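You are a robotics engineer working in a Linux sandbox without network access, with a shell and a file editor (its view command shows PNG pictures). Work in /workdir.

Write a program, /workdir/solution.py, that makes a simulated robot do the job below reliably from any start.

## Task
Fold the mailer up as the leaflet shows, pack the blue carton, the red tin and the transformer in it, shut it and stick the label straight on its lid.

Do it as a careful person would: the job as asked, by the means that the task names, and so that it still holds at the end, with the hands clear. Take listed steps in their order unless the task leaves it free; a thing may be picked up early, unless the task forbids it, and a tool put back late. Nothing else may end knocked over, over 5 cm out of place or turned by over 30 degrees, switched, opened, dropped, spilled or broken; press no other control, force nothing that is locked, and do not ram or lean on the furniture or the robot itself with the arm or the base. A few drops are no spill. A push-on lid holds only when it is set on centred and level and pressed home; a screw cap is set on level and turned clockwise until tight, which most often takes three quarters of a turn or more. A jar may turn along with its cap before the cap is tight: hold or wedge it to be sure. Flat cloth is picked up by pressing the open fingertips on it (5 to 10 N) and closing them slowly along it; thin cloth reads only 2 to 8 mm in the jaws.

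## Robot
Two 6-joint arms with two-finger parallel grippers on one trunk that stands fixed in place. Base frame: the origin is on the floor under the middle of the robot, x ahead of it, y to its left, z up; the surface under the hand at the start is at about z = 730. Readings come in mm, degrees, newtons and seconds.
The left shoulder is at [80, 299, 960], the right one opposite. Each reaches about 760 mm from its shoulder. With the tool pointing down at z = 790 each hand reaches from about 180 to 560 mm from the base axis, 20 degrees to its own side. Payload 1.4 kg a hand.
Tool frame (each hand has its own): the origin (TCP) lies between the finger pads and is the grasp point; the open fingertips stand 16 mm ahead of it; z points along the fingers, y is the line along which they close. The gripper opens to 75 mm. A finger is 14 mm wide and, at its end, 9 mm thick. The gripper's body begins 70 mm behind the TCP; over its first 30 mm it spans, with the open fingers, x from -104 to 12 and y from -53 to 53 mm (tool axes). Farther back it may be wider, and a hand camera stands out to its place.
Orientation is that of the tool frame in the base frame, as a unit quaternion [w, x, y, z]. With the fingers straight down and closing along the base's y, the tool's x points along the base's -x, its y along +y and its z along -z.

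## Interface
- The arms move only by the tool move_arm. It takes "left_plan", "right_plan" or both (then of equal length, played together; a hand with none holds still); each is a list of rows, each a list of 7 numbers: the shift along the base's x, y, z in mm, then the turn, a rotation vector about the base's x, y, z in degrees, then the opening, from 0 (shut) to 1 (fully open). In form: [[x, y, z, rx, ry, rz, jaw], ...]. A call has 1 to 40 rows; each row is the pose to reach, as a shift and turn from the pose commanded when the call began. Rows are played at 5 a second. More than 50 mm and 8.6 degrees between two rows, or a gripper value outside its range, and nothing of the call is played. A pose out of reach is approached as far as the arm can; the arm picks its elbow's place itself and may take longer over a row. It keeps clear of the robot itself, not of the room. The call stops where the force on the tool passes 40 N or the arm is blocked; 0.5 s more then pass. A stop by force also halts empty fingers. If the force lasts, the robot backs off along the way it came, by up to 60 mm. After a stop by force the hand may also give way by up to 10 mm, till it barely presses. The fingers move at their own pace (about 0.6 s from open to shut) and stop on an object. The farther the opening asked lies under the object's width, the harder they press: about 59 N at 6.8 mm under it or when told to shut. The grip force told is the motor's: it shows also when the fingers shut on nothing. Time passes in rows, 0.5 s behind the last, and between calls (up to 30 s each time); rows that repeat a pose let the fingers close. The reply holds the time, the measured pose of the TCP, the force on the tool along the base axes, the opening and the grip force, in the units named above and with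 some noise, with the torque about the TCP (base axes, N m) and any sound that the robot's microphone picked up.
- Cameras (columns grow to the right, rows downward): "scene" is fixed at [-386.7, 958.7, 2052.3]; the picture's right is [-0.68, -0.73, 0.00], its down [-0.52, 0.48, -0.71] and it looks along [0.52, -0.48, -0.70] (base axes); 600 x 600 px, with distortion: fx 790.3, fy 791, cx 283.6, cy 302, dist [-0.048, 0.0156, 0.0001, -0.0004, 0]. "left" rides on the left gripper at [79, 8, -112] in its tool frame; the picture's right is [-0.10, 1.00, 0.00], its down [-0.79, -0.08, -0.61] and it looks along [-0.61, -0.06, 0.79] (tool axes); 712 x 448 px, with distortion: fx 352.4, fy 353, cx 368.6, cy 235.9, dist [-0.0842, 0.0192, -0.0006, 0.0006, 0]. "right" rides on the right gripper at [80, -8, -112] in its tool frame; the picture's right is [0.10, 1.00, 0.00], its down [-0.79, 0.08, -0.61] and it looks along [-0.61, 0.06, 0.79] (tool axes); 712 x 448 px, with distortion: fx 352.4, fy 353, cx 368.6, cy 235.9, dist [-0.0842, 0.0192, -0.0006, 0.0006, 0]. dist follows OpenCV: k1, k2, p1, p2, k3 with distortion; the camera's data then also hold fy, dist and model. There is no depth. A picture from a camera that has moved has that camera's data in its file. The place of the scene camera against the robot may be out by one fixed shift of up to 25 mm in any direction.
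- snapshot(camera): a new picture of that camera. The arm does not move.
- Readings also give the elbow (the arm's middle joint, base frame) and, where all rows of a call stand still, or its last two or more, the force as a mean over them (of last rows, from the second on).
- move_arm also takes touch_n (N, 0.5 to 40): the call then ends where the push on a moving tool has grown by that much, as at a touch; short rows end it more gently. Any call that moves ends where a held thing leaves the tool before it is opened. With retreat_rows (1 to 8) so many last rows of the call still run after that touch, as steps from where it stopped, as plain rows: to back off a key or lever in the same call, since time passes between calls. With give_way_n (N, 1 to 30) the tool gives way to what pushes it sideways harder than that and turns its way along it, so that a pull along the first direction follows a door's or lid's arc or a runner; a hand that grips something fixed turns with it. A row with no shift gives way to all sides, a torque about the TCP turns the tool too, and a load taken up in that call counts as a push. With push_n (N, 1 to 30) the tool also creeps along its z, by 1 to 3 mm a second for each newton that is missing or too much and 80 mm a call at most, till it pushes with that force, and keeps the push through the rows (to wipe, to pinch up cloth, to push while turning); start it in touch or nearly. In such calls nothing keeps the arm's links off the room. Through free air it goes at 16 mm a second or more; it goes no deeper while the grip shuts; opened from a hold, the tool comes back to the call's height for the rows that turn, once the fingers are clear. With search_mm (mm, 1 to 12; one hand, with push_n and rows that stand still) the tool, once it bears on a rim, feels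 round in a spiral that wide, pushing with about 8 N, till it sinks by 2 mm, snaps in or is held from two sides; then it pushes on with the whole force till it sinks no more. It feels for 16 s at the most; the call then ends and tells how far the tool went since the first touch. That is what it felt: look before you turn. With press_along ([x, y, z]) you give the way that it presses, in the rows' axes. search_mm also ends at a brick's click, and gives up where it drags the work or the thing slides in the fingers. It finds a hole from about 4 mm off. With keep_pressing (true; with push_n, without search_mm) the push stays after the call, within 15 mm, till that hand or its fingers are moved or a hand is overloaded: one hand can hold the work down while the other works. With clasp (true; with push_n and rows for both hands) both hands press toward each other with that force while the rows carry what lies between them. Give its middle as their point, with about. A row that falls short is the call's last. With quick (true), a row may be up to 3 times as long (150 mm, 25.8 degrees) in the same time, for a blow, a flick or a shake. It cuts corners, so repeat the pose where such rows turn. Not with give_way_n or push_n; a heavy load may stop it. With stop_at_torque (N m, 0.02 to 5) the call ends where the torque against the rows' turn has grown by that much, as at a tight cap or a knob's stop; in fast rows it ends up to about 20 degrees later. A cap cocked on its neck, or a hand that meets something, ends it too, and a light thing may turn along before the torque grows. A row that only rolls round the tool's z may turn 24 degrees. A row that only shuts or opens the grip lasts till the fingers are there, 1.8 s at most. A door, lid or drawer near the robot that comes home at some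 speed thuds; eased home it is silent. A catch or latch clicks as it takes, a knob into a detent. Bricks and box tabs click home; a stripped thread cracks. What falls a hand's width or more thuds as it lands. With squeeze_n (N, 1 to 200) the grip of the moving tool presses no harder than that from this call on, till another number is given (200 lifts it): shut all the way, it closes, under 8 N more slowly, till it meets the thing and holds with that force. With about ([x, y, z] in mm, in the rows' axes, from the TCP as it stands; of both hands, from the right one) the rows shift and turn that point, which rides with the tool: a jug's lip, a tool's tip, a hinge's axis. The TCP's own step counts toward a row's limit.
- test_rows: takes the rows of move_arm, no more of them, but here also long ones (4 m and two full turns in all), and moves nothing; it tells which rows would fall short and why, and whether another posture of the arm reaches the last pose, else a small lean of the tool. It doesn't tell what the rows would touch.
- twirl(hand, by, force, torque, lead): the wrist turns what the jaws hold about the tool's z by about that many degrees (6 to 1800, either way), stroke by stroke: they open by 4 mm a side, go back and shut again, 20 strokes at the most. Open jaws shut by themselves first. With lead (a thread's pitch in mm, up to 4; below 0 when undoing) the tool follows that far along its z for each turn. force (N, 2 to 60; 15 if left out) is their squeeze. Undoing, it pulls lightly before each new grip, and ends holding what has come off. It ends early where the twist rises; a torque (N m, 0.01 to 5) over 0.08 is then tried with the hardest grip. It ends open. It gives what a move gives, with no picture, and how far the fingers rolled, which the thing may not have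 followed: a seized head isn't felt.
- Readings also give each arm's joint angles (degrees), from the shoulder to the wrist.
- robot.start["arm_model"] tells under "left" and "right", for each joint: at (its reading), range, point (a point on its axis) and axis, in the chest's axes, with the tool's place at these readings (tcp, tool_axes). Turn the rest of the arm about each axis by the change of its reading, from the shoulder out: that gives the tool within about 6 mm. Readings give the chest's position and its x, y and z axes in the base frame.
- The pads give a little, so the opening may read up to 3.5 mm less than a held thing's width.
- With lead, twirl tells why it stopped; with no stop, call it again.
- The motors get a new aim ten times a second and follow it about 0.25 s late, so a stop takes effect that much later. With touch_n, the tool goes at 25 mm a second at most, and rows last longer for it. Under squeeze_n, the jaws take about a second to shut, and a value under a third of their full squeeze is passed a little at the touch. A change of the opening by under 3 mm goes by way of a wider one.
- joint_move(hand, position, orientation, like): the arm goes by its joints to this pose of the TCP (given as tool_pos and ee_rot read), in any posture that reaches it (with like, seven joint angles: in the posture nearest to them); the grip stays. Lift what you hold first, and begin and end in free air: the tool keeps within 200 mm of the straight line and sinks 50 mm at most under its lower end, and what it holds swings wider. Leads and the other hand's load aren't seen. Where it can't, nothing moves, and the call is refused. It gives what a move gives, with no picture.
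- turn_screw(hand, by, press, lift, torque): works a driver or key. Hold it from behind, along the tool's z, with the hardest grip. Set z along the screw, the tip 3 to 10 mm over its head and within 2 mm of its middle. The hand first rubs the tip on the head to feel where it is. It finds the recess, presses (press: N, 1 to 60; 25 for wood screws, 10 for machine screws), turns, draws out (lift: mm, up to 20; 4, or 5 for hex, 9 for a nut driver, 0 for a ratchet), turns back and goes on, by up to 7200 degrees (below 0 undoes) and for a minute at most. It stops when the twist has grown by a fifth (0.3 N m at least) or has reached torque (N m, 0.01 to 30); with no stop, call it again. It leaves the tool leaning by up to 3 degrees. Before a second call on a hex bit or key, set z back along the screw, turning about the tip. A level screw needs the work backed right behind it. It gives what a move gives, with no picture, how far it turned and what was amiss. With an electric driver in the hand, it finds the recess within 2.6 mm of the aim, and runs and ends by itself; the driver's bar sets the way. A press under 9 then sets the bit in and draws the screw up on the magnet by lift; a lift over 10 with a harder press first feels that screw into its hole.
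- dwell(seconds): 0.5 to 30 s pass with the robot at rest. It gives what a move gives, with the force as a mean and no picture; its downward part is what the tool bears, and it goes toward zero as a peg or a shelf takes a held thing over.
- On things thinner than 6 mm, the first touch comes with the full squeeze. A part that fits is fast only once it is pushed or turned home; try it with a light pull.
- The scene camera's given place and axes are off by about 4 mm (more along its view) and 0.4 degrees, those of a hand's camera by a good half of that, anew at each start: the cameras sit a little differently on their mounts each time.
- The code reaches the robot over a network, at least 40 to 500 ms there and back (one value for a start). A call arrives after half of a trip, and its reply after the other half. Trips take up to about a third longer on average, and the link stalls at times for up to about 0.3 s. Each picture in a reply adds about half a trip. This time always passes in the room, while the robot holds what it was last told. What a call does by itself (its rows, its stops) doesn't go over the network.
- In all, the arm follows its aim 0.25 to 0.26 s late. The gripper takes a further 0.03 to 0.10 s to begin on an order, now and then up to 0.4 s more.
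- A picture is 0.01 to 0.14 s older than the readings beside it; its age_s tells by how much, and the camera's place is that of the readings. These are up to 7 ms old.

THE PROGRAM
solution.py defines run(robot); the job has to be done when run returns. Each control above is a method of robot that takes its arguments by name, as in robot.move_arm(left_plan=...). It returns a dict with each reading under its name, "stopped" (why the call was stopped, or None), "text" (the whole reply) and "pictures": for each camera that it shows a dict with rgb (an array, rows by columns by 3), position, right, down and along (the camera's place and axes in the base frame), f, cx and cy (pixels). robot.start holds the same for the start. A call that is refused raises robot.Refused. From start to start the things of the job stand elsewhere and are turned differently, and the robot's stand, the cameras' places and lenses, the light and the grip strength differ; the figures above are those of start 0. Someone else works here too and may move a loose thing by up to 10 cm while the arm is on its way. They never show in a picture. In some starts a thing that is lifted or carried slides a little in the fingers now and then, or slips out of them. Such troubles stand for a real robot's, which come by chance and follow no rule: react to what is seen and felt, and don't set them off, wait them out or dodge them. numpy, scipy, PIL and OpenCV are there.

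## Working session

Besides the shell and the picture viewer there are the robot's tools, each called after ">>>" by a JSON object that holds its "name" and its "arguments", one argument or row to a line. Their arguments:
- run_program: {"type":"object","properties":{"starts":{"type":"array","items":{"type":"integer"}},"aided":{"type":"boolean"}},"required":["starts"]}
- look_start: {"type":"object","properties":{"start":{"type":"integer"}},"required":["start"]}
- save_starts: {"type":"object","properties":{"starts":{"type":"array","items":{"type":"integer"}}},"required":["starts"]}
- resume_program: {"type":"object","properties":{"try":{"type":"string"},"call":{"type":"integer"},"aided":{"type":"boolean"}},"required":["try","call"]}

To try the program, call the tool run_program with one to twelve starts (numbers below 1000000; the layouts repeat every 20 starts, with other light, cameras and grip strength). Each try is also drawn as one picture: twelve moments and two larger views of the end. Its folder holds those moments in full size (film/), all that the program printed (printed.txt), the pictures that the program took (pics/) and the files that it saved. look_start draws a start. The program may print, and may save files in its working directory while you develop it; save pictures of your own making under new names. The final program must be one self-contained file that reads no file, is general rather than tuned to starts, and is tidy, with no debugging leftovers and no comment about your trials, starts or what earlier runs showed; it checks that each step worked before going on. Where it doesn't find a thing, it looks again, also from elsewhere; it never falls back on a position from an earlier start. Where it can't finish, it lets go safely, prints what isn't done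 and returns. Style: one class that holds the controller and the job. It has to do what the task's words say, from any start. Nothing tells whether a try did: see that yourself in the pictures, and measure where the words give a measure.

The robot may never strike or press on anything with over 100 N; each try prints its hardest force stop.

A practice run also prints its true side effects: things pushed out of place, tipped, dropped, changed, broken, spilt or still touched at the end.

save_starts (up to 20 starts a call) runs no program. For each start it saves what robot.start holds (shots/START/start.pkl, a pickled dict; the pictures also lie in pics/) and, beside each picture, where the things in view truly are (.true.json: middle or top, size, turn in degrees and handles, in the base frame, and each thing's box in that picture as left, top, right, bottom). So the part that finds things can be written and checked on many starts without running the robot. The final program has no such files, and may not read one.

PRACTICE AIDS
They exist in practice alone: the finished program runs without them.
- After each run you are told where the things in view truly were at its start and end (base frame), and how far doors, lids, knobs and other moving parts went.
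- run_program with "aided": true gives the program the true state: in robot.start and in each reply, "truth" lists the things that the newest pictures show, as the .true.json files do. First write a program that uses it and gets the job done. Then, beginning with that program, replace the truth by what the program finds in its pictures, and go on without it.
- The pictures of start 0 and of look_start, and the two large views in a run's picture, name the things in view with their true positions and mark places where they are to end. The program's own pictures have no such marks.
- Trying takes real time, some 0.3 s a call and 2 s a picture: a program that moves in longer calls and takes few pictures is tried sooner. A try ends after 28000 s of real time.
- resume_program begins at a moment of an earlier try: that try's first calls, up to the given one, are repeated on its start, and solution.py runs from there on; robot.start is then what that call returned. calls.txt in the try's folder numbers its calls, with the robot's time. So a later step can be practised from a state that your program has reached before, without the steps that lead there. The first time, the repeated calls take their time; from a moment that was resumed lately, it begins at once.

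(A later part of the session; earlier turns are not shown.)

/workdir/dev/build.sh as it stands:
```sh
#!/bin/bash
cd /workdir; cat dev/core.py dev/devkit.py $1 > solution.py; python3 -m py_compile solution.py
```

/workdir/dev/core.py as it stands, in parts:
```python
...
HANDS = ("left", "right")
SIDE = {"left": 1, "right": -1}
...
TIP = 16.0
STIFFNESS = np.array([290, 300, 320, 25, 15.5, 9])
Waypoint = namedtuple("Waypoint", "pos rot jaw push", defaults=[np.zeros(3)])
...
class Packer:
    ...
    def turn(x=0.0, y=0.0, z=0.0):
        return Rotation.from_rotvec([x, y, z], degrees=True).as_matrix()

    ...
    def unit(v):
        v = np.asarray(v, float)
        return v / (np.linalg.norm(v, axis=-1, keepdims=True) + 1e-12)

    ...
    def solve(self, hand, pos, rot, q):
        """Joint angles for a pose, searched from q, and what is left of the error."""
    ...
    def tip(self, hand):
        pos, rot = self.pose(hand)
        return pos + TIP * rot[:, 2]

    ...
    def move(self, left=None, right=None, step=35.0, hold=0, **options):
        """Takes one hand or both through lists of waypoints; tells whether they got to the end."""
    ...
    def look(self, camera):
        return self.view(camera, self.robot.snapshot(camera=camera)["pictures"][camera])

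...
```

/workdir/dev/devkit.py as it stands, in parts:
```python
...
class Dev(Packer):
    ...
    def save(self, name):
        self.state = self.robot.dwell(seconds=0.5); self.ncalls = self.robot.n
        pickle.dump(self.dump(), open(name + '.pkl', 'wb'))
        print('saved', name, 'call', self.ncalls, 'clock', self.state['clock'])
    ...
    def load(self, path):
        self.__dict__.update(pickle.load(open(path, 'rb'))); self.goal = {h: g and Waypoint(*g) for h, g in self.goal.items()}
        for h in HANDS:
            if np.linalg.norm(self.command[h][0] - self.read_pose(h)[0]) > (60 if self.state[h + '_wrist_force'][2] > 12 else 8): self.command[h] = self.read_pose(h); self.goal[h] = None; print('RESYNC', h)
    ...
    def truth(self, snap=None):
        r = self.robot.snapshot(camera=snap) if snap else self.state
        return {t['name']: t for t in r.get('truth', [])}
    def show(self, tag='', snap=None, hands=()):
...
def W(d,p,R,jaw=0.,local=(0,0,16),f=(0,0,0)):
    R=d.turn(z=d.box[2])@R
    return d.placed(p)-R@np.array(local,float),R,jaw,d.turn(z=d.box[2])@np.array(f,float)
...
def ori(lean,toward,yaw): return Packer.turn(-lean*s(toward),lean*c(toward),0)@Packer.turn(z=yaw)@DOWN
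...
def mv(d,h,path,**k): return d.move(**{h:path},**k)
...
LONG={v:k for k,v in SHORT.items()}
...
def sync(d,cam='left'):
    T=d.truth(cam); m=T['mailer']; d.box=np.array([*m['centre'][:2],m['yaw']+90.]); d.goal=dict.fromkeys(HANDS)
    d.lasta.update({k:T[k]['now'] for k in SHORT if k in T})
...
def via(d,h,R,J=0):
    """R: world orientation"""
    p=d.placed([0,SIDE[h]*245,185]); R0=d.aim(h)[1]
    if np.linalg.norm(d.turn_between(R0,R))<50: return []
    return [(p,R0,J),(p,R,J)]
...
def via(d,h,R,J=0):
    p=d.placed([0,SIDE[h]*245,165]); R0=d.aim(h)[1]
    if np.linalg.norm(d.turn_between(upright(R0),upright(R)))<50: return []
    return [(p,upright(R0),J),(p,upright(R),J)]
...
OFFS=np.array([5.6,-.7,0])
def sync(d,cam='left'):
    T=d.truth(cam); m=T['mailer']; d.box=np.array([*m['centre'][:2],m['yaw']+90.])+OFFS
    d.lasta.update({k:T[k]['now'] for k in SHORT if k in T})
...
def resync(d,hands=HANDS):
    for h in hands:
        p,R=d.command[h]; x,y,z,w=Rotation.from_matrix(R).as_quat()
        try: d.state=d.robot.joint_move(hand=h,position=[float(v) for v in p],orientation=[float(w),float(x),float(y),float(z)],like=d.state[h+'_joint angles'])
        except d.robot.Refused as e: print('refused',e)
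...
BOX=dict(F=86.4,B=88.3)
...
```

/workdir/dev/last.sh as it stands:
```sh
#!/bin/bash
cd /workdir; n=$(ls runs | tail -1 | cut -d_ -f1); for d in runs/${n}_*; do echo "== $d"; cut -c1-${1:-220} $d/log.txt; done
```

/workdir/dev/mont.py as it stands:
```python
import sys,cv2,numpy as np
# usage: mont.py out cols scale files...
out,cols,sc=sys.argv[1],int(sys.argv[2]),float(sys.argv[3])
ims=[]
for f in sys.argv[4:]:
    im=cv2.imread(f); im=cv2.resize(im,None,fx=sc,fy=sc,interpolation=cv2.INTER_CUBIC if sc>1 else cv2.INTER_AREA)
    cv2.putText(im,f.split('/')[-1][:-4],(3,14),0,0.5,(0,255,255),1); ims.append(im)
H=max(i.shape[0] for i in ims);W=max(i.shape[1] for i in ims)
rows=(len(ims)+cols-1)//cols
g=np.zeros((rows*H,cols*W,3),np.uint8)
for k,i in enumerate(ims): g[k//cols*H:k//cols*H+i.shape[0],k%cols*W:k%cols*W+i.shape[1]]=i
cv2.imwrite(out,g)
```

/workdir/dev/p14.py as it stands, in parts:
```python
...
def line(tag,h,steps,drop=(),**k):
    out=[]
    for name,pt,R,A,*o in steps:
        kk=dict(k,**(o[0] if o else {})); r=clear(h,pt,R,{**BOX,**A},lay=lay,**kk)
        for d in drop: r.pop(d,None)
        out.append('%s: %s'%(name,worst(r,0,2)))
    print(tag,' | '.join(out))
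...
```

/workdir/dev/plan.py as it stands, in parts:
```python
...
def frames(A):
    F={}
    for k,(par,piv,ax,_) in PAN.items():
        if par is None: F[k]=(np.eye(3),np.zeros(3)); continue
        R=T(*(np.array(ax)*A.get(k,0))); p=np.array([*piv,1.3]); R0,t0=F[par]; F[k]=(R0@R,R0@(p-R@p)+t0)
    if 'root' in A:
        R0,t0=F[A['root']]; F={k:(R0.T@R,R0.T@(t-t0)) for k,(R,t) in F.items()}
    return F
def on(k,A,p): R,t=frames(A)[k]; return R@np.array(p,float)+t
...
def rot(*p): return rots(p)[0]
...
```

View /workdir/runs/078_start9/film.png

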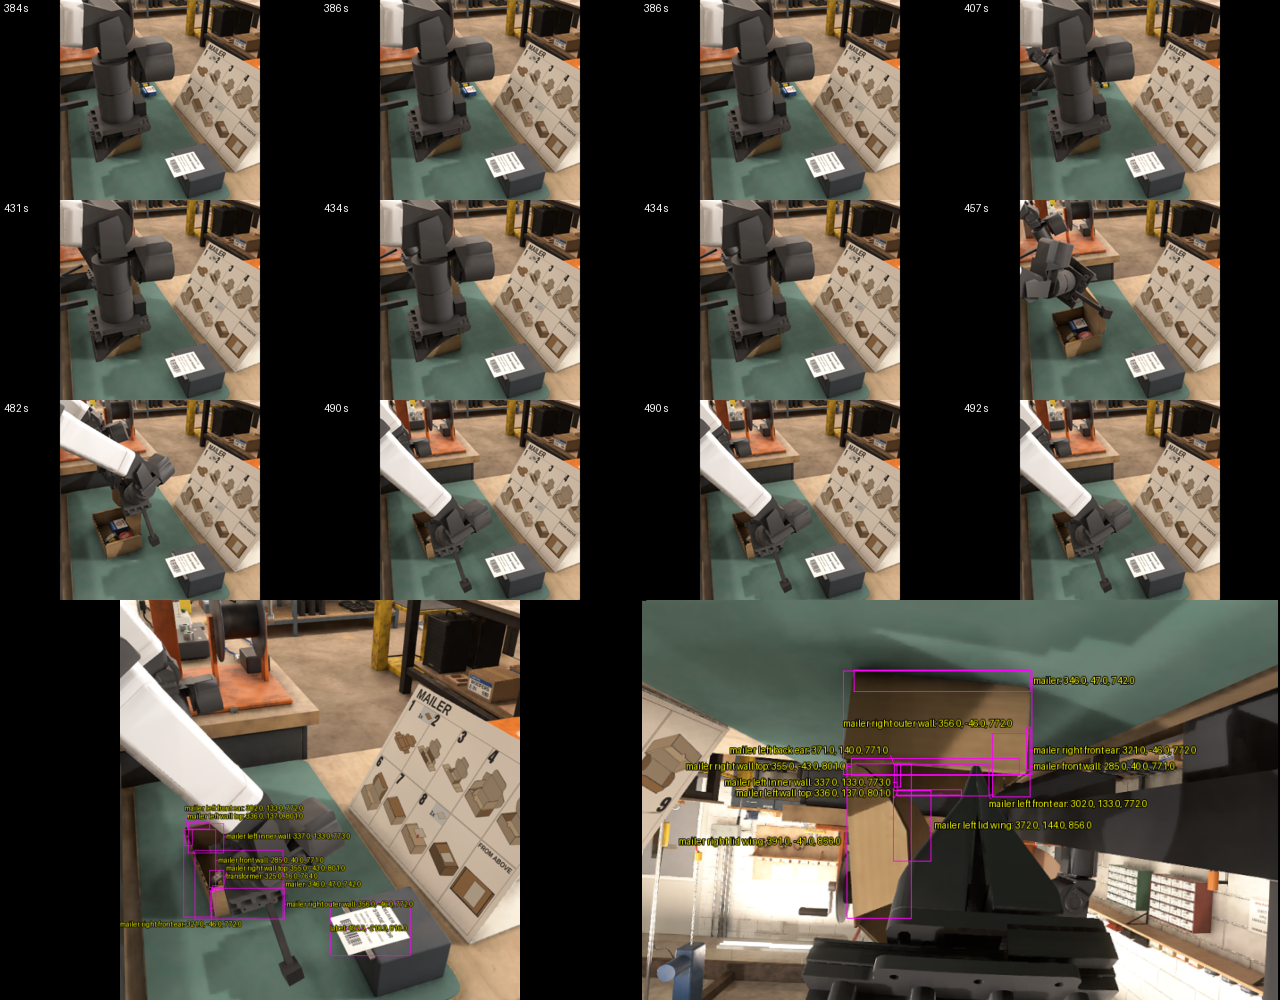

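```bash
cd /workdir; ls runs/078_start9/pics runs/078_start9/film; tail -32 runs/078_start9/calls.txt | cut -c1-150; python3 - <<'EOF'
import numpy as np
np.set_printoptions(precision=2,suppress=True,linewidth=170)
k=np.loadtxt('/workdir/runs/078_start9/k.txt')
for i,r in enumerate(k[13:26]): print(i+13,int(r[0]),np.degrees(r[1:7]),r[7:])
EOF
```

```text
runs/078_start9/film:
00_384s.png
01_386s.png
02_386s.png
03_407s.png
04_431s.png
05_434s.png
06_434s.png
07_457s.png
08_482s.png
09_490s.png
10_490s.png
11_492s.png

runs/078_start9/pics:
216_scene.json
216_scene.png
232_left.json
232_left.png
235_scene.json
235_scene.png
246_left.json
246_left.png
260_scene.json
260_scene.png
261_left.json
261_left.png
185 427.9 s move_arm
186 430.7 s move_arm
187 432.2 s move_arm
188 432.3 s snapshot
189 433.2 s joint_move
190 434.0 s joint_move
191 434.1 s snapshot
192 441.0 s move_arm
193 443.0 s move_arm
194 446.7 s move_arm
195 448.4 s move_arm
196 449.4 s move_arm
197 450.5 s move_arm
198 451.5 s move_arm
199 455.2 s dwell
200 457.0 s move_arm
201 457.2 s snapshot
202 462.9 s move_arm
203 465.2 s move_arm
204 466.4 s move_arm
205 468.6 s move_arm
206 475.0 s move_arm
207 477.7 s move_arm
208 480.4 s move_arm
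209 482.3 s move_arm
210 484.3 s move_arm
211 486.2 s move_arm
212 487.4 s move_arm
213 490.1 s dwell
214 490.2 s snapshot
215 490.4 s snapshot
216 491.6 s dwell
13 0 [-0.13  0.26  0.01 -0.37  0.15  0.52] [-0.12 -0.43 -0.05  0.17 -0.08  0.05]
14 0 [-0.07  0.37 -0.75  0.69  0.14 -0.3 ] [-0.39 -0.62 -1.14 -0.65  0.18 -0.03]
15 0 [-0.04  0.32  0.12 -1.41  0.38 -0.56] [-0.11 -0.38  0.28  0.01  0.01  0.04]
16 0 [0.16 0.42 0.   2.71 0.81 0.42] [-0.11 -1.91 -1.33 -1.09  0.06 -0.24]
17 0 [-0.08 -0.15  0.17  4.11  0.28  1.23] [ 0.05 -0.83 -0.82 -0.52 -0.01 -0.2 ]
18 0 [-0.09 -0.13  0.13  5.56 -0.53  1.62] [-0.11 -1.29 -0.68 -0.74  0.13 -0.26]
19 0 [-0.16  0.1   0.29  6.25 -0.96  2.16] [ 0.01 -1.93 -1.45 -1.11  0.07 -0.32]
20 0 [ 0.44 -0.36 -0.33  0.88  0.19  0.03] [0.05 1.11 1.12 0.52 0.06 0.1 ]
21 1 [-0.07  0.11 -0.16  0.14 -0.36 -0.04] [ 0.85  0.29  1.16  0.77 -0.17  0.16]
22 0 [-0.09  0.63 -0.75  1.03 -0.29 -0.94] [ 0.68  0.28  1.2   0.86 -0.08  0.18]
23 1 [-0.19  0.11  0.34 -0.35  0.22 -0.21] [-0.21 -0.16 -0.36 -0.19  0.01 -0.05]
24 0 [ 0.15  0.25 -0.28  0.34  0.39  0.12] [ 1.26  0.33  1.    0.63 -0.38  0.15]
25 1 [-0.11 -0.1   0.33 -0.32  0.06  0.05] [ 0.19  0.02  0.26  0.12 -0.11 -0.  ]
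```

```bash
cd /workdir; cat > /tmp/a.py <<'EOF'
import sys; sys.path.insert(0,'/workdir/dev')
import pickle,numpy as np
from core import *
np.set_printoptions(precision=1,suppress=True,linewidth=170)
p=Packer.__new__(Packer)
for n in (193,194,195,196,197,198):
    p.__dict__.update(pickle.load(open('/workdir/runs/078_start9/s%d.pkl'%n,'rb')))
    q,m=p.solve('right',*p.command['right'],p.model['right']['at']); print(n,np.degrees(q),m)
print(np.degrees(p.model['right']['range']).T,p.error['right'][:6])
EOF
python3 /tmp/a.py; python3 dev/mont.py pics/m.png 2 1 runs/078_start9/pics/232_left.png runs/078_start9/pics/261_left.png runs/078_start9/film/07_457s.png runs/078_start9/film/08_482s.png
```

```text
193 [ 31.3  27.3  82.6  42.7  45.5 -55.9] 0.0002057668750644696
194 [ 47.1  15.5 150.3 -64.2  79.8 -80.5] 0.00012974560212474843
195 [ 48.4  23.  153.7 -73.8  81.3 -79.8] 0.0010364721465447413
196 [ 49.   21.4 154.3 -69.2  81.7 -76.6] 0.00012594743284286778
197 [ 48.5  17.9 153.2 -60.9  80.  -72.8] 0.002204423056291464
198 [ 47.5  15.  151.2 -52.4  77.8 -69.4] 4.612956483812995e-05
[[-148.  -88.    2.  -88.    2. -118.]
 [ 173.  118.  175.   88.  178.  118.]] [-0.4 -0.1  0.6 -0.6  0.4  2.9]
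```

View /workdir/pics/m.png

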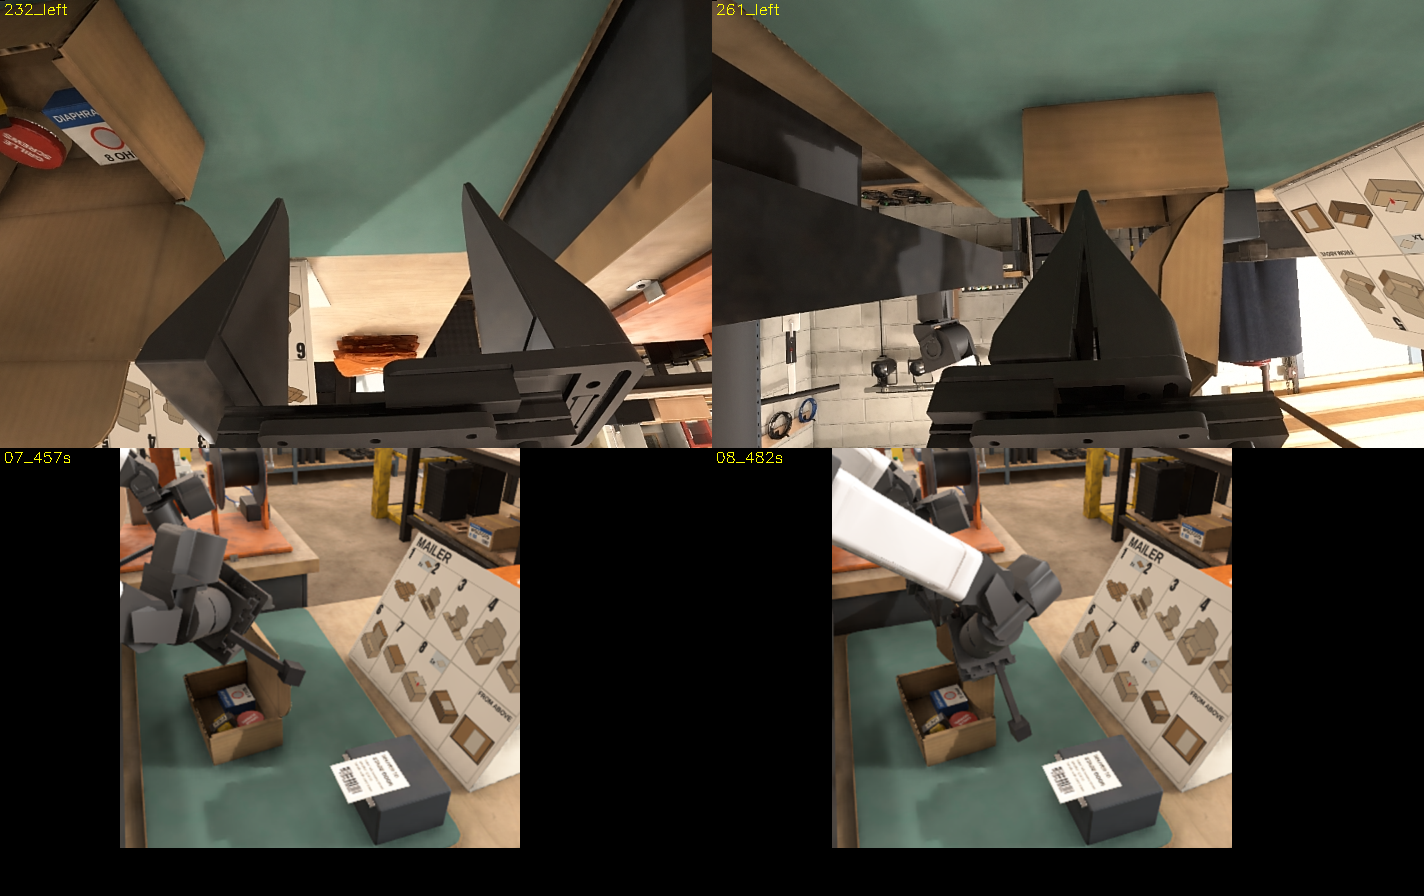

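```bash
cd /workdir; python3 - <<'EOF'
from PIL import Image
a=Image.open('runs/078_start9/pics/261_left.png').crop((380,130,560,310)).rotate(180).resize((720,720),Image.LANCZOS)
b=Image.open('runs/078_start9/pics/246_left.png').resize((712,448))
m=Image.new('RGB',(1440,720)); m.paste(a,(0,0)); m.paste(b,(724,0))
c=Image.open('runs/078_start9/pics/260_scene.png').crop((120,300,330,430)).resize((440,272)); m.paste(c,(724,448)); m.save('pics/m.png')
EOF
```

```text
(no output)
```

View /workdir/pics/m.png

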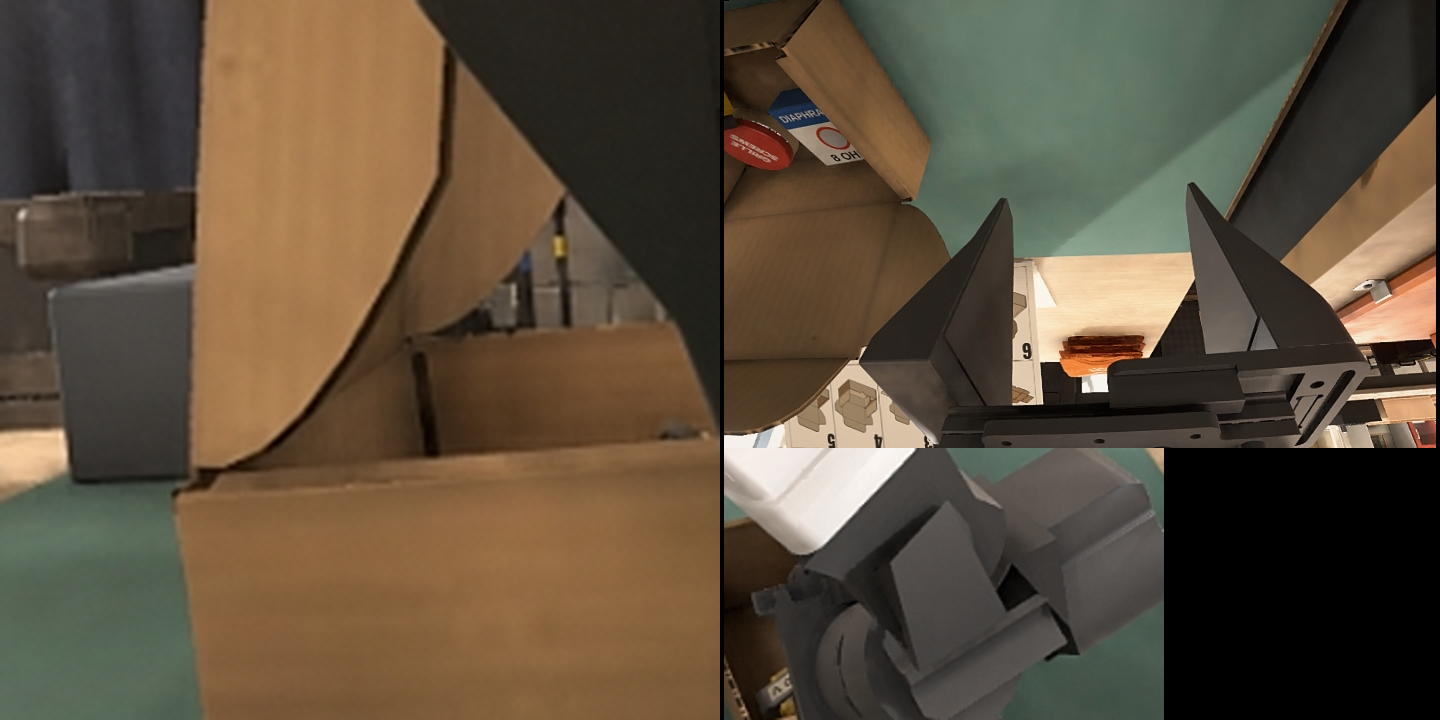

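```bash
cd /workdir; python3 - <<'EOF'
import numpy as np,glob
from PIL import Image,ImageDraw
k=np.vstack([np.loadtxt(f,ndmin=2) for f in glob.glob('runs/0[5-7]*/k.txt') if len(open(f).read())>10]); print(len(k))
im=Image.new('RGB',(1260,840),'white'); D=ImageDraw.Draw(im); K=[290,300,320,25,15.5,9]
for j in range(6):
    x=np.degrees(k[:,1+j]); y=-k[:,7+j]; sx=np.percentile(abs(x),99.7)*1.2; sy=np.radians(sx)*K[j]*1.2; ox,oy=210+420*(j%3),210+420*(j//3)
    D.line([ox-200,oy,ox+200,oy],'gray'); D.line([ox,oy-200,ox,oy+200],'gray'); D.line([ox-200,oy+200/1.2,ox+200,oy-200/1.2],'green'); D.text((ox-200,oy-200),'j%d  x+-%.1f deg  y+-%.1f Nm'%(j,sx,sy),'black')
    for a,b,l in zip(x,y,k[:,0]):
        u,v=ox+a/sx*200,oy-b/sy*200; D.ellipse([u-1.5,v-1.5,u+1.5,v+1.5],fill='red' if l else 'blue')
im.save('pics/m.png')
EOF
```

```text
718
```

View /workdir/pics/m.png

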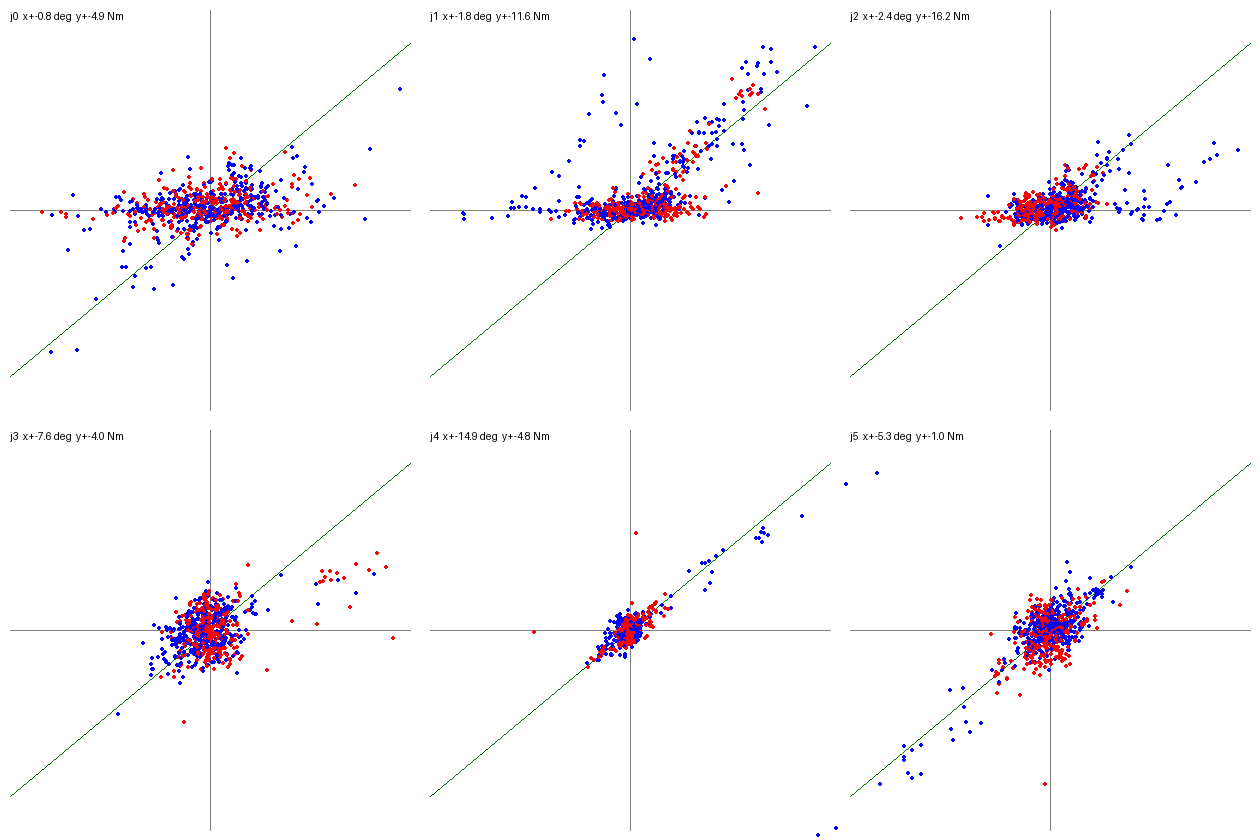

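```bash
cd /workdir; sed -i 's/STIFFNESS = np.array(\[290, 300, 320, 25, 15.5, 9\])/STIFFNESS = np.array([290, 300, 320, 16, 15.5, 9])/' dev/core.py
cat >> dev/devkit.py <<'EOF'
def watch(d,tag,keys=('lid','flap','wL','wR'),hands=()):
    T=d.truth(); d.lasta.update({LONG[k]:T[LONG[k]]['now'] for k in keys if LONG[k] in T})
    d.show(tag+' '+' '.join('%s:%s'%(k,T[LONG[k]]['now'] if LONG[k] in T else '?') for k in keys),hands=hands)
def firm(d,hands,n=2,tol=1.5):
    off={h:np.zeros(3) for h in hands}; G={h:d.goal[h] for h in hands}
    for _ in range(n):
        e={h:G[h].pos+16*G[h].rot[:,2]-d.tip(h) for h in hands}
        if max(np.linalg.norm(v) for v in e.values())<tol: break
        for h in hands: off[h]=off[h]+e[h]
        d.move(**{h:[(G[h].pos+off[h],*G[h][1:])] for h in hands},hold=1)
def pack(d):
    h='left'; import json; T={t['name']:t for t in json.load(open('/workdir/shots/9/pics/000_scene.true.json'))['things']}
    for name,spot,p,off,slide in(('blue carton',(22,32),35,8,0),('red tin',(24,-34),39,0,0),('transformer',(-26,-30),21,0,4)):
        t=T[name]; cen=np.array(t['centre'])+[*OFFS[:2],0]; yaw=(t['yaw']+25)%90-25 if name!='red tin' else 10
        R=d.turn(z=yaw)@rot(-p,0,0); P=lambda z,J:(cen+d.turn(z=yaw)@[-off,0,0]+[0,0,z]-R@[0,0,13.],R,J)
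        mv(d,h,[W(d,[-20,230,130],rot(-p,0,0),1),P(90,1),P(30,1),P(0,1)],hold=1); mv(d,h,[P(0,0)],hold=4,squeeze_n=25); w=d.state[h+'_width']; d.show('%s w%.1f'%(name,w),hands=[h])
        Q=lambda x,y,z,J=0:W(d,[x-off,y,z],rot(-p,0,0),J,(0,0,13)); x,y=spot
        mv(d,h,[P(40,0),P(100,0),Q(-20,230,125),Q(min(x,-5)-10,y,115),Q(x-slide-4*(x>0),y,85),Q(x-slide,y,45),Q(x-slide,y,25),Q(x-slide,y,16),Q(x,y,14)],hold=1); d.show('down',hands=[h])
        J=(w+5.5)/75; mv(d,h,[Q(*spot,14,J),Q(*spot,14,J),Q(x-4,y,30,J),Q(x-15,y*.8,90,J),Q(-20,100,125,J)],squeeze_n=200); d.show('up')
    mv(d,h,[W(d,[-20,230,130],rot(-p,0,0),1)]); T=d.truth(h); print([(k,T[k]['centre'],T[k]['tilt']) for k in ('blue carton','red tin','transformer') if k in T])
def crease_flap(d):
    h='right'
    def G(th,f,a,jaw=0,r=38,edge=0,up=0,push=0):
        A={**BOX,'lid':th,'flap':f}; p=on('flap',A,(232+r,-30,1.3-1.3*edge)); v=d.unit(np.array([61,p[1],60])-p)
        return W(d,p+[0,-up*.7,up*.7],d.turn(y=-a)@ori(50,270,90),jaw,(0,-37.5*jaw*edge,12+4*edge),v*push)
    q=G(0,0,0,.6,up=60); mv(d,h,via(d,h,q[1],.6)+[q,G(0,0,0,.6)],hold=1)
    mv(d,h,[G(0,0,0,.3),G(0,0,0,0)],hold=3); watch(d,'pinched w%.1f'%d.state[h+'_width'],hands=[h])
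    mv(d,h,[G(0,f,f) for f in (15,30,45,60,72)],hold=1); watch(d,'72',hands=[h])
    mv(d,h,[G(2,72,72,j,r=36,edge=1,push=k) for j,k in ((.1,3),(.3,6),(.5,6),(.8,6))],hold=1); watch(d,'opened',hands=[h])
    mv(d,h,[G(4,f,a,.8,r=36,edge=1,push=7.5) for f,a in ((85,68),(97,62),(108,56))],hold=1); watch(d,'108',hands=[h])
    firm(d,[h]); watch(d,'firm',hands=[h])
    d.state=d.robot.dwell(seconds=2)
    mv(d,h,[G(2,f,56,.8,r=36,edge=1,push=k) for f,k in((90,4),(70,1),(50,0))]+[G(0,50,52,.8,r=35,edge=.5,up=80)]); watch(d,'released',hands=[h])
def fold_wings(d):
    LEAN={1:47,-1:50}
    def G(g,w,jaw=0,out=0):
        k='wL' if g>0 else 'wR'; R=d.turn(z=g*w)@ori(LEAN[g],90*g,-90*g)
        return W(d,on(k,{**BOX,k:w},(117.5+70,g*(82+36),1.3))-out*R[:,2],R,jaw)
    both=lambda fn,**k:d.move(left=fn(1),right=fn(-1),**k)
    for h in HANDS:
        q=G(SIDE[h],0,.6,70); mv(d,h,via(d,h,q[1],.6)+[q])
    both(lambda g:[G(g,0,.6)],hold=1)
    both(lambda g:[G(g,0,.3),G(g,0,0)],hold=3); watch(d,'pinched %.1f %.1f'%(d.state['left_width'],d.state['right_width']),hands=HANDS)
    both(lambda g:[G(g,w) for w in (15,30,45,60,72,84)],hold=8); watch(d,'84',hands=HANDS)
    both(lambda g:[G(g,70),G(g,55),G(g,48,.15),G(g,46,.3),G(g,46,.3,50)]); watch(d,'released')
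    def P(g,th,w,f=0,out=0,gap=36):
        k='wL' if g>0 else 'wR'; A={**BOX,'lid':th,k:w}; R=d.turn(y=-th*.85)@ori(LEAN[g],90*g,-90*g)
        push=frames(A)[k][0][:,2]*f+frames(A)['lid'][0][:,2]*1.5*min(1,th/20)
        return W(d,on(k,A,(117.5+80,g*(82+33),0))+[0,g*out,0],R,gap/75,(-6,-g*gap/2,16),push)
    both(lambda g:[P(g,0,35,out=45),P(g,0,35,out=8)],hold=1); watch(d,'beside',hands=HANDS)
    both(lambda g:[P(g,0,w,f) for w,f in((45,1),(60,2),(75,3),(90,4),(102,4))],step=12,hold=1); watch(d,'in',hands=HANDS)
    for part in ((8,16),(24,32),(41,50,58)):
        both(lambda g:[P(g,th,102,4) for th in part],step=12,hold=1); watch(d,'lid %d'%part[-1],hands=HANDS)
        if part[-1]==32: d.look('left')
    both(lambda g:[P(g,58,90,0,10),P(g,58,90,0,70)]); d.state=d.robot.dwell(seconds=2); watch(d,'free')
EOF
cat > dev/e23.py <<'EOF'
def main(robot):
    d = Dev(robot,'/workdir/runs/076_start9/box.pkl'); sync(d,'scene')
    pack(d); resync(d); sync(d,'left'); print(d.box)
    crease_flap(d); sync(d,'left'); fold_wings(d); d.look('scene'); d.look('left'); d.save('wings')
EOF
dev/build.sh dev/e23.py
```

```text
(no output)
```

>>> {"name": "resume_program", "arguments": {
  "try": "076_start9",
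  "call": 173,
  "aided": true
}}

```text
start 9: the program ran to its end; ended at 487 s after 39 calls; force stops 0; side effects: spares box lid is still touched; spares box right dust is still touched; spares box left dust is still touched; picture: runs/079_start9/film.png
truly, at the start (base frame, mm): mailer middle [324.0, 65.0, 742.0], turned -90.0 degrees; blue carton middle [545.0, 303.0, 752.0], turned 91.0 degrees; mailer inside top [328.0, 65.0, 744.0], turned -90.0 degrees; red tin middle [370.0, 329.0, 751.0], turned -144.0 degrees; transformer middle [545.0, 369.0, 752.0], turned 177.0 degrees; label middle [492.0, -210.0, 816.0], turned -90.0 degrees; mailer right front ear middle [237.0, -51.0, 742.0], turned to -0.0 degrees (shut 90.0, open 0.0); mailer right outer wall middle [324.0, -58.0, 742.0], turned to 0.0 degrees (shut 90.0, open 0.0); mailer right wall top middle [324.0, -90.0, 742.0], turned to -0.0 degrees (shut 90.0, open 0.0); mailer right inner wall middle [324.0, -122.0, 742.0], turned to -0.0 degrees (shut 90.0, open 0.0); mailer left inner wall middle [324.0, 252.0, 742.0], turned to -0.0 degrees (shut 90.0, open 0.0); mailer front wall middle [236.0, 65.0, 742.0], turned to 0.0 degrees (shut 90.0, open 0.0); mailer left wall top middle [324.0, 220.0, 742.0], turned to -0.0 degrees (shut 90.0, open 0.0); mailer right back ear middle [411.0, -51.0, 742.0], turned to 0.0 degrees (shut 90.0, open 0.0); mailer left outer wall middle [324.0, 187.0, 742.0], turned to 0.0 degrees (shut 90.0, open 0.0); packing board middle [394.0, 65.0, 735.0], turned -90.0 degrees
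truly, at the end (base frame, mm): mailer middle [351.0, 39.0, 742.0], turned -87.0 degrees; blue carton middle [372.0, 84.0, 755.0], turned 90.0 degrees; mailer inside top [355.0, 40.0, 744.0], turned -87.0 degrees; red tin middle [375.0, 8.0, 754.0], turned -150.0 degrees; transformer middle [327.0, 15.0, 755.0], turned -179.0 degrees; label middle [492.0, -210.0, 816.0], turned -90.0 degrees; mailer right lid wing middle [356.0, -31.0, 825.0], turned to 123.0 degrees (shut 90.0, open 0.0); mailer left lid wing middle [346.0, 119.0, 822.0], turned to 96.6 degrees (shut 90.0, open 0.0); mailer right wall top middle [355.0, -51.0, 801.0], turned to 87.6 degrees (shut 90.0, open 0.0); mailer left wall top middle [346.0, 129.0, 801.0], turned to 79.7 degrees (shut 90.0, open 0.0); mailer right inner wall middle [355.0, -47.0, 772.0], turned to 91.7 degrees (shut 90.0, open 0.0); mailer left front ear middle [311.0, 128.0, 772.0], turned to 89.5 degrees (shut 90.0, open 0.0); mailer left inner wall middle [346.0, 126.0, 773.0], turned to 99.5 degrees (shut 90.0, open 0.0); mailer right outer wall middle [356.0, -54.0, 772.0], turned to 89.5 degrees (shut 90.0, open 0.0); mailer left outer wall middle [346.0, 133.0, 772.0], turned to 89.6 degrees (shut 90.0, open 0.0); mailer right front ear middle [321.0, -53.0, 772.0], turned to 89.5 degrees (shut 90.0, open 0.0)
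truly, parts that move: mailer right front ear turns from 90 (shut) to 0 (open) degrees: -0 at the start, -0 to 89.5 on the way, 89.5 at the end; mailer right outer wall turns from 90 (shut) to 0 (open) degrees: 0 at the start, 0 to 89.5 on the way, 89.5 at the end; mailer right wall top turns from 90 (shut) to 0 (open) degrees: -0 at the start, -0 to 87.7 on the way, 87.6 at the end; mailer right inner wall turns from 90 (shut) to 0 (open) degrees: -0 at the start, -0 to 91.7 on the way, 91.7 at the end; mailer left inner wall turns from 90 (shut) to 0 (open) degrees: -0 at the start, -0 to 100 on the way, 99.5 at the end; mailer front wall turns from 90 (shut) to 0 (open) degrees: 0 at the start, 0 to 86.4 on the way, 86.4 at the end; mailer left wall top turns from 90 (shut) to 0 (open) degrees: -0 at the start, -0 to 79.7 on the way, 79.7 at the end; mailer right back ear turns from 90 (shut) to 0 (open) degrees: 0 at the start, 0 to 89.5 on the way, 89.5 at the end
```

```bash
cd /workdir; dev/last.sh 260
```

```text
== runs/079_start9
blue carton w54.4 #176 M(348,53,742) y4 t0 lid=-0.5 l err[ 0.2 -0.1 -1.4] F[-0.4  0.2  1.6]
down #177  l err[ 0.5 -0.5 -1.5] F[-0.6 -0.7  1.1]
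up #178 M(347,54,742) y4 t0 
red tin w48.9 #180  l err[ 0.6 -1.7 -1. ] F[ 0.8  0.7 -0.4]
down #181  l err[ 0.9 -1.2  0.6] F[-2.5  1.4  0.3]
up #182 M(344,49,742) y6 t0 lid=-1.5
transformer w33.6 #184  l err[ 0.1 -0.5 -0.2] F[0.3 0.3 0.3]
down #185  l err[ 1.7 -2.2  0. ] F[-1.1  1.5 -0.2]
up #186 
[('blue carton', [364.0, 95.0, 755.0], 0), ('red tin', [371.0, 20.0, 754.0], 0), ('transformer', [323.0, 23.0, 755.0], 0)]
[349.6  48.3   6. ]
pinched w2.1 lid:1.7 flap:0.2 wL:-1.2 wR:0.6 #193  r err[ 1.3 -0.2 -0.8] F[0.1 0.3 2.1]
72 lid:-1.2 flap:74.1 wL:-1.2 wR:0.6 #194 M(344,49,742) y7 t0  r err[ 1.4 -0.5  3. ] F[-1.7 -3.6  0.3]
opened lid:5.1 flap:68.0 wL:-1.2 wR:0.6 #195  r err[0.5 2.9 7. ] F[ 0.7 -0.5  5.1]
108 lid:3.7 flap:70.6 wL:-1.2 wR:0.6 #196  r err[ -9.2   2.1 -13.4] F[-1.2 -0.8  6.5]
firm lid:7.4 flap:107.1 wL:? wR:0.6 #197  r err[ -9.4   3.  -12.7] F[-0.9 -1.2  7.7]
released lid:-0.2 flap:49.8 wL:-1.2 wR:0.6 #199  r err[0.2 1.9 2.2] F[-0.6  0.2 -3.1]
pinched 1.6 1.8 lid:1.7 flap:? wL:0.2 wR:-0.5 #204  l err[-0.7  0.9 -2. ] F[-0.1  1.2  2.5] r err[ 0.9 -1.3 -0.2] F[-3.9 -1.4 -0.8]
84 lid:1.8 flap:48.7 wL:83.8 wR:80.9 #205 M(343,49,743) y6 t0  l err[-0.9  0.9 -1.8] F[-3.8  4.5  4.3] r err[ 1.7 -0.1  0.1] F[-2.5 -6.  -0.1]
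released lid:? flap:50.0 wL:44.0 wR:42.5 #206 M(345,49,742) y7 t0 
beside lid:1.6 flap:50.0 wL:44.0 wR:43.2 #207  l err[-0.5 -0.3  0.2] F[2.6 0.9 0.4] r err[ 2.7 -0.8 -1.3] F[ 2.1  0.5 -0.2]
in lid:0.8 flap:50.0 wL:94.6 wR:115.2 #208 M(346,46,742) y5 t0  l err[-2.1  0.9 -1. ] F[-1.2  3.4  0. ] r err[-0.5 -2.5 -2.1] F[-1.7 -3.3 -0.4]
lid 16 lid:12.4 flap:50.0 wL:95.5 wR:116.7 #209 M(346,45,743) y5 t0  l err[-3.6  1.9 -2.4] F[4.3 4.7 1.1] r err[ 2.5 -4.4 -2.8] F[ 3.6 -2.  -1.2]
lid 32 lid:24.7 flap:50.0 wL:95.9 wR:118.3 #210 M(347,44,742) y4 t0  l err[-4.6  2.2 -3.9] F[2.4 4.1 2.6] r err[ 2.3 -5.3 -2.2] F[ 1.5 -0.2 -0.8]
lid 58 lid:48.5 flap:? wL:96.6 wR:123.0 #212 M(351,39,742) y3 t0  l err[-6.5  5.8 -5.7] F[1.3 3.9 3.7] r err[ 2.4 -4.5 -2.7] F[ 1.8 -0.3  1.5]
Traceback (most recent call last):
  File "solution.py", line 530, in run
    try: main(robot)
  File "solution.py", line 1173, in main
    crease_flap(d); sync(d,'left'); fold_wings(d); d.look('scene'); d.look('left'); d.save('wings')
  File "solution.py", line 1169, in fold_wings
    both(lambda g:[P(g,58,90,0,10),P(g,58,90,0,70)]); d.state=d.robot.dwell(seconds=2); watch(d,'free')
  File "solution.py", line 1153, in <lambda>
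    both=lambda fn,**k:d.move(left=fn(1),right=fn(-1),**k)
  File "solution.py", line 166, in move
    raise self.Failed(f"the {h} hand cannot reach {np.round(pos)}")
<run_path>.Packer.Failed: the left hand cannot reach [319. 154. 836.]

real 109 s
```

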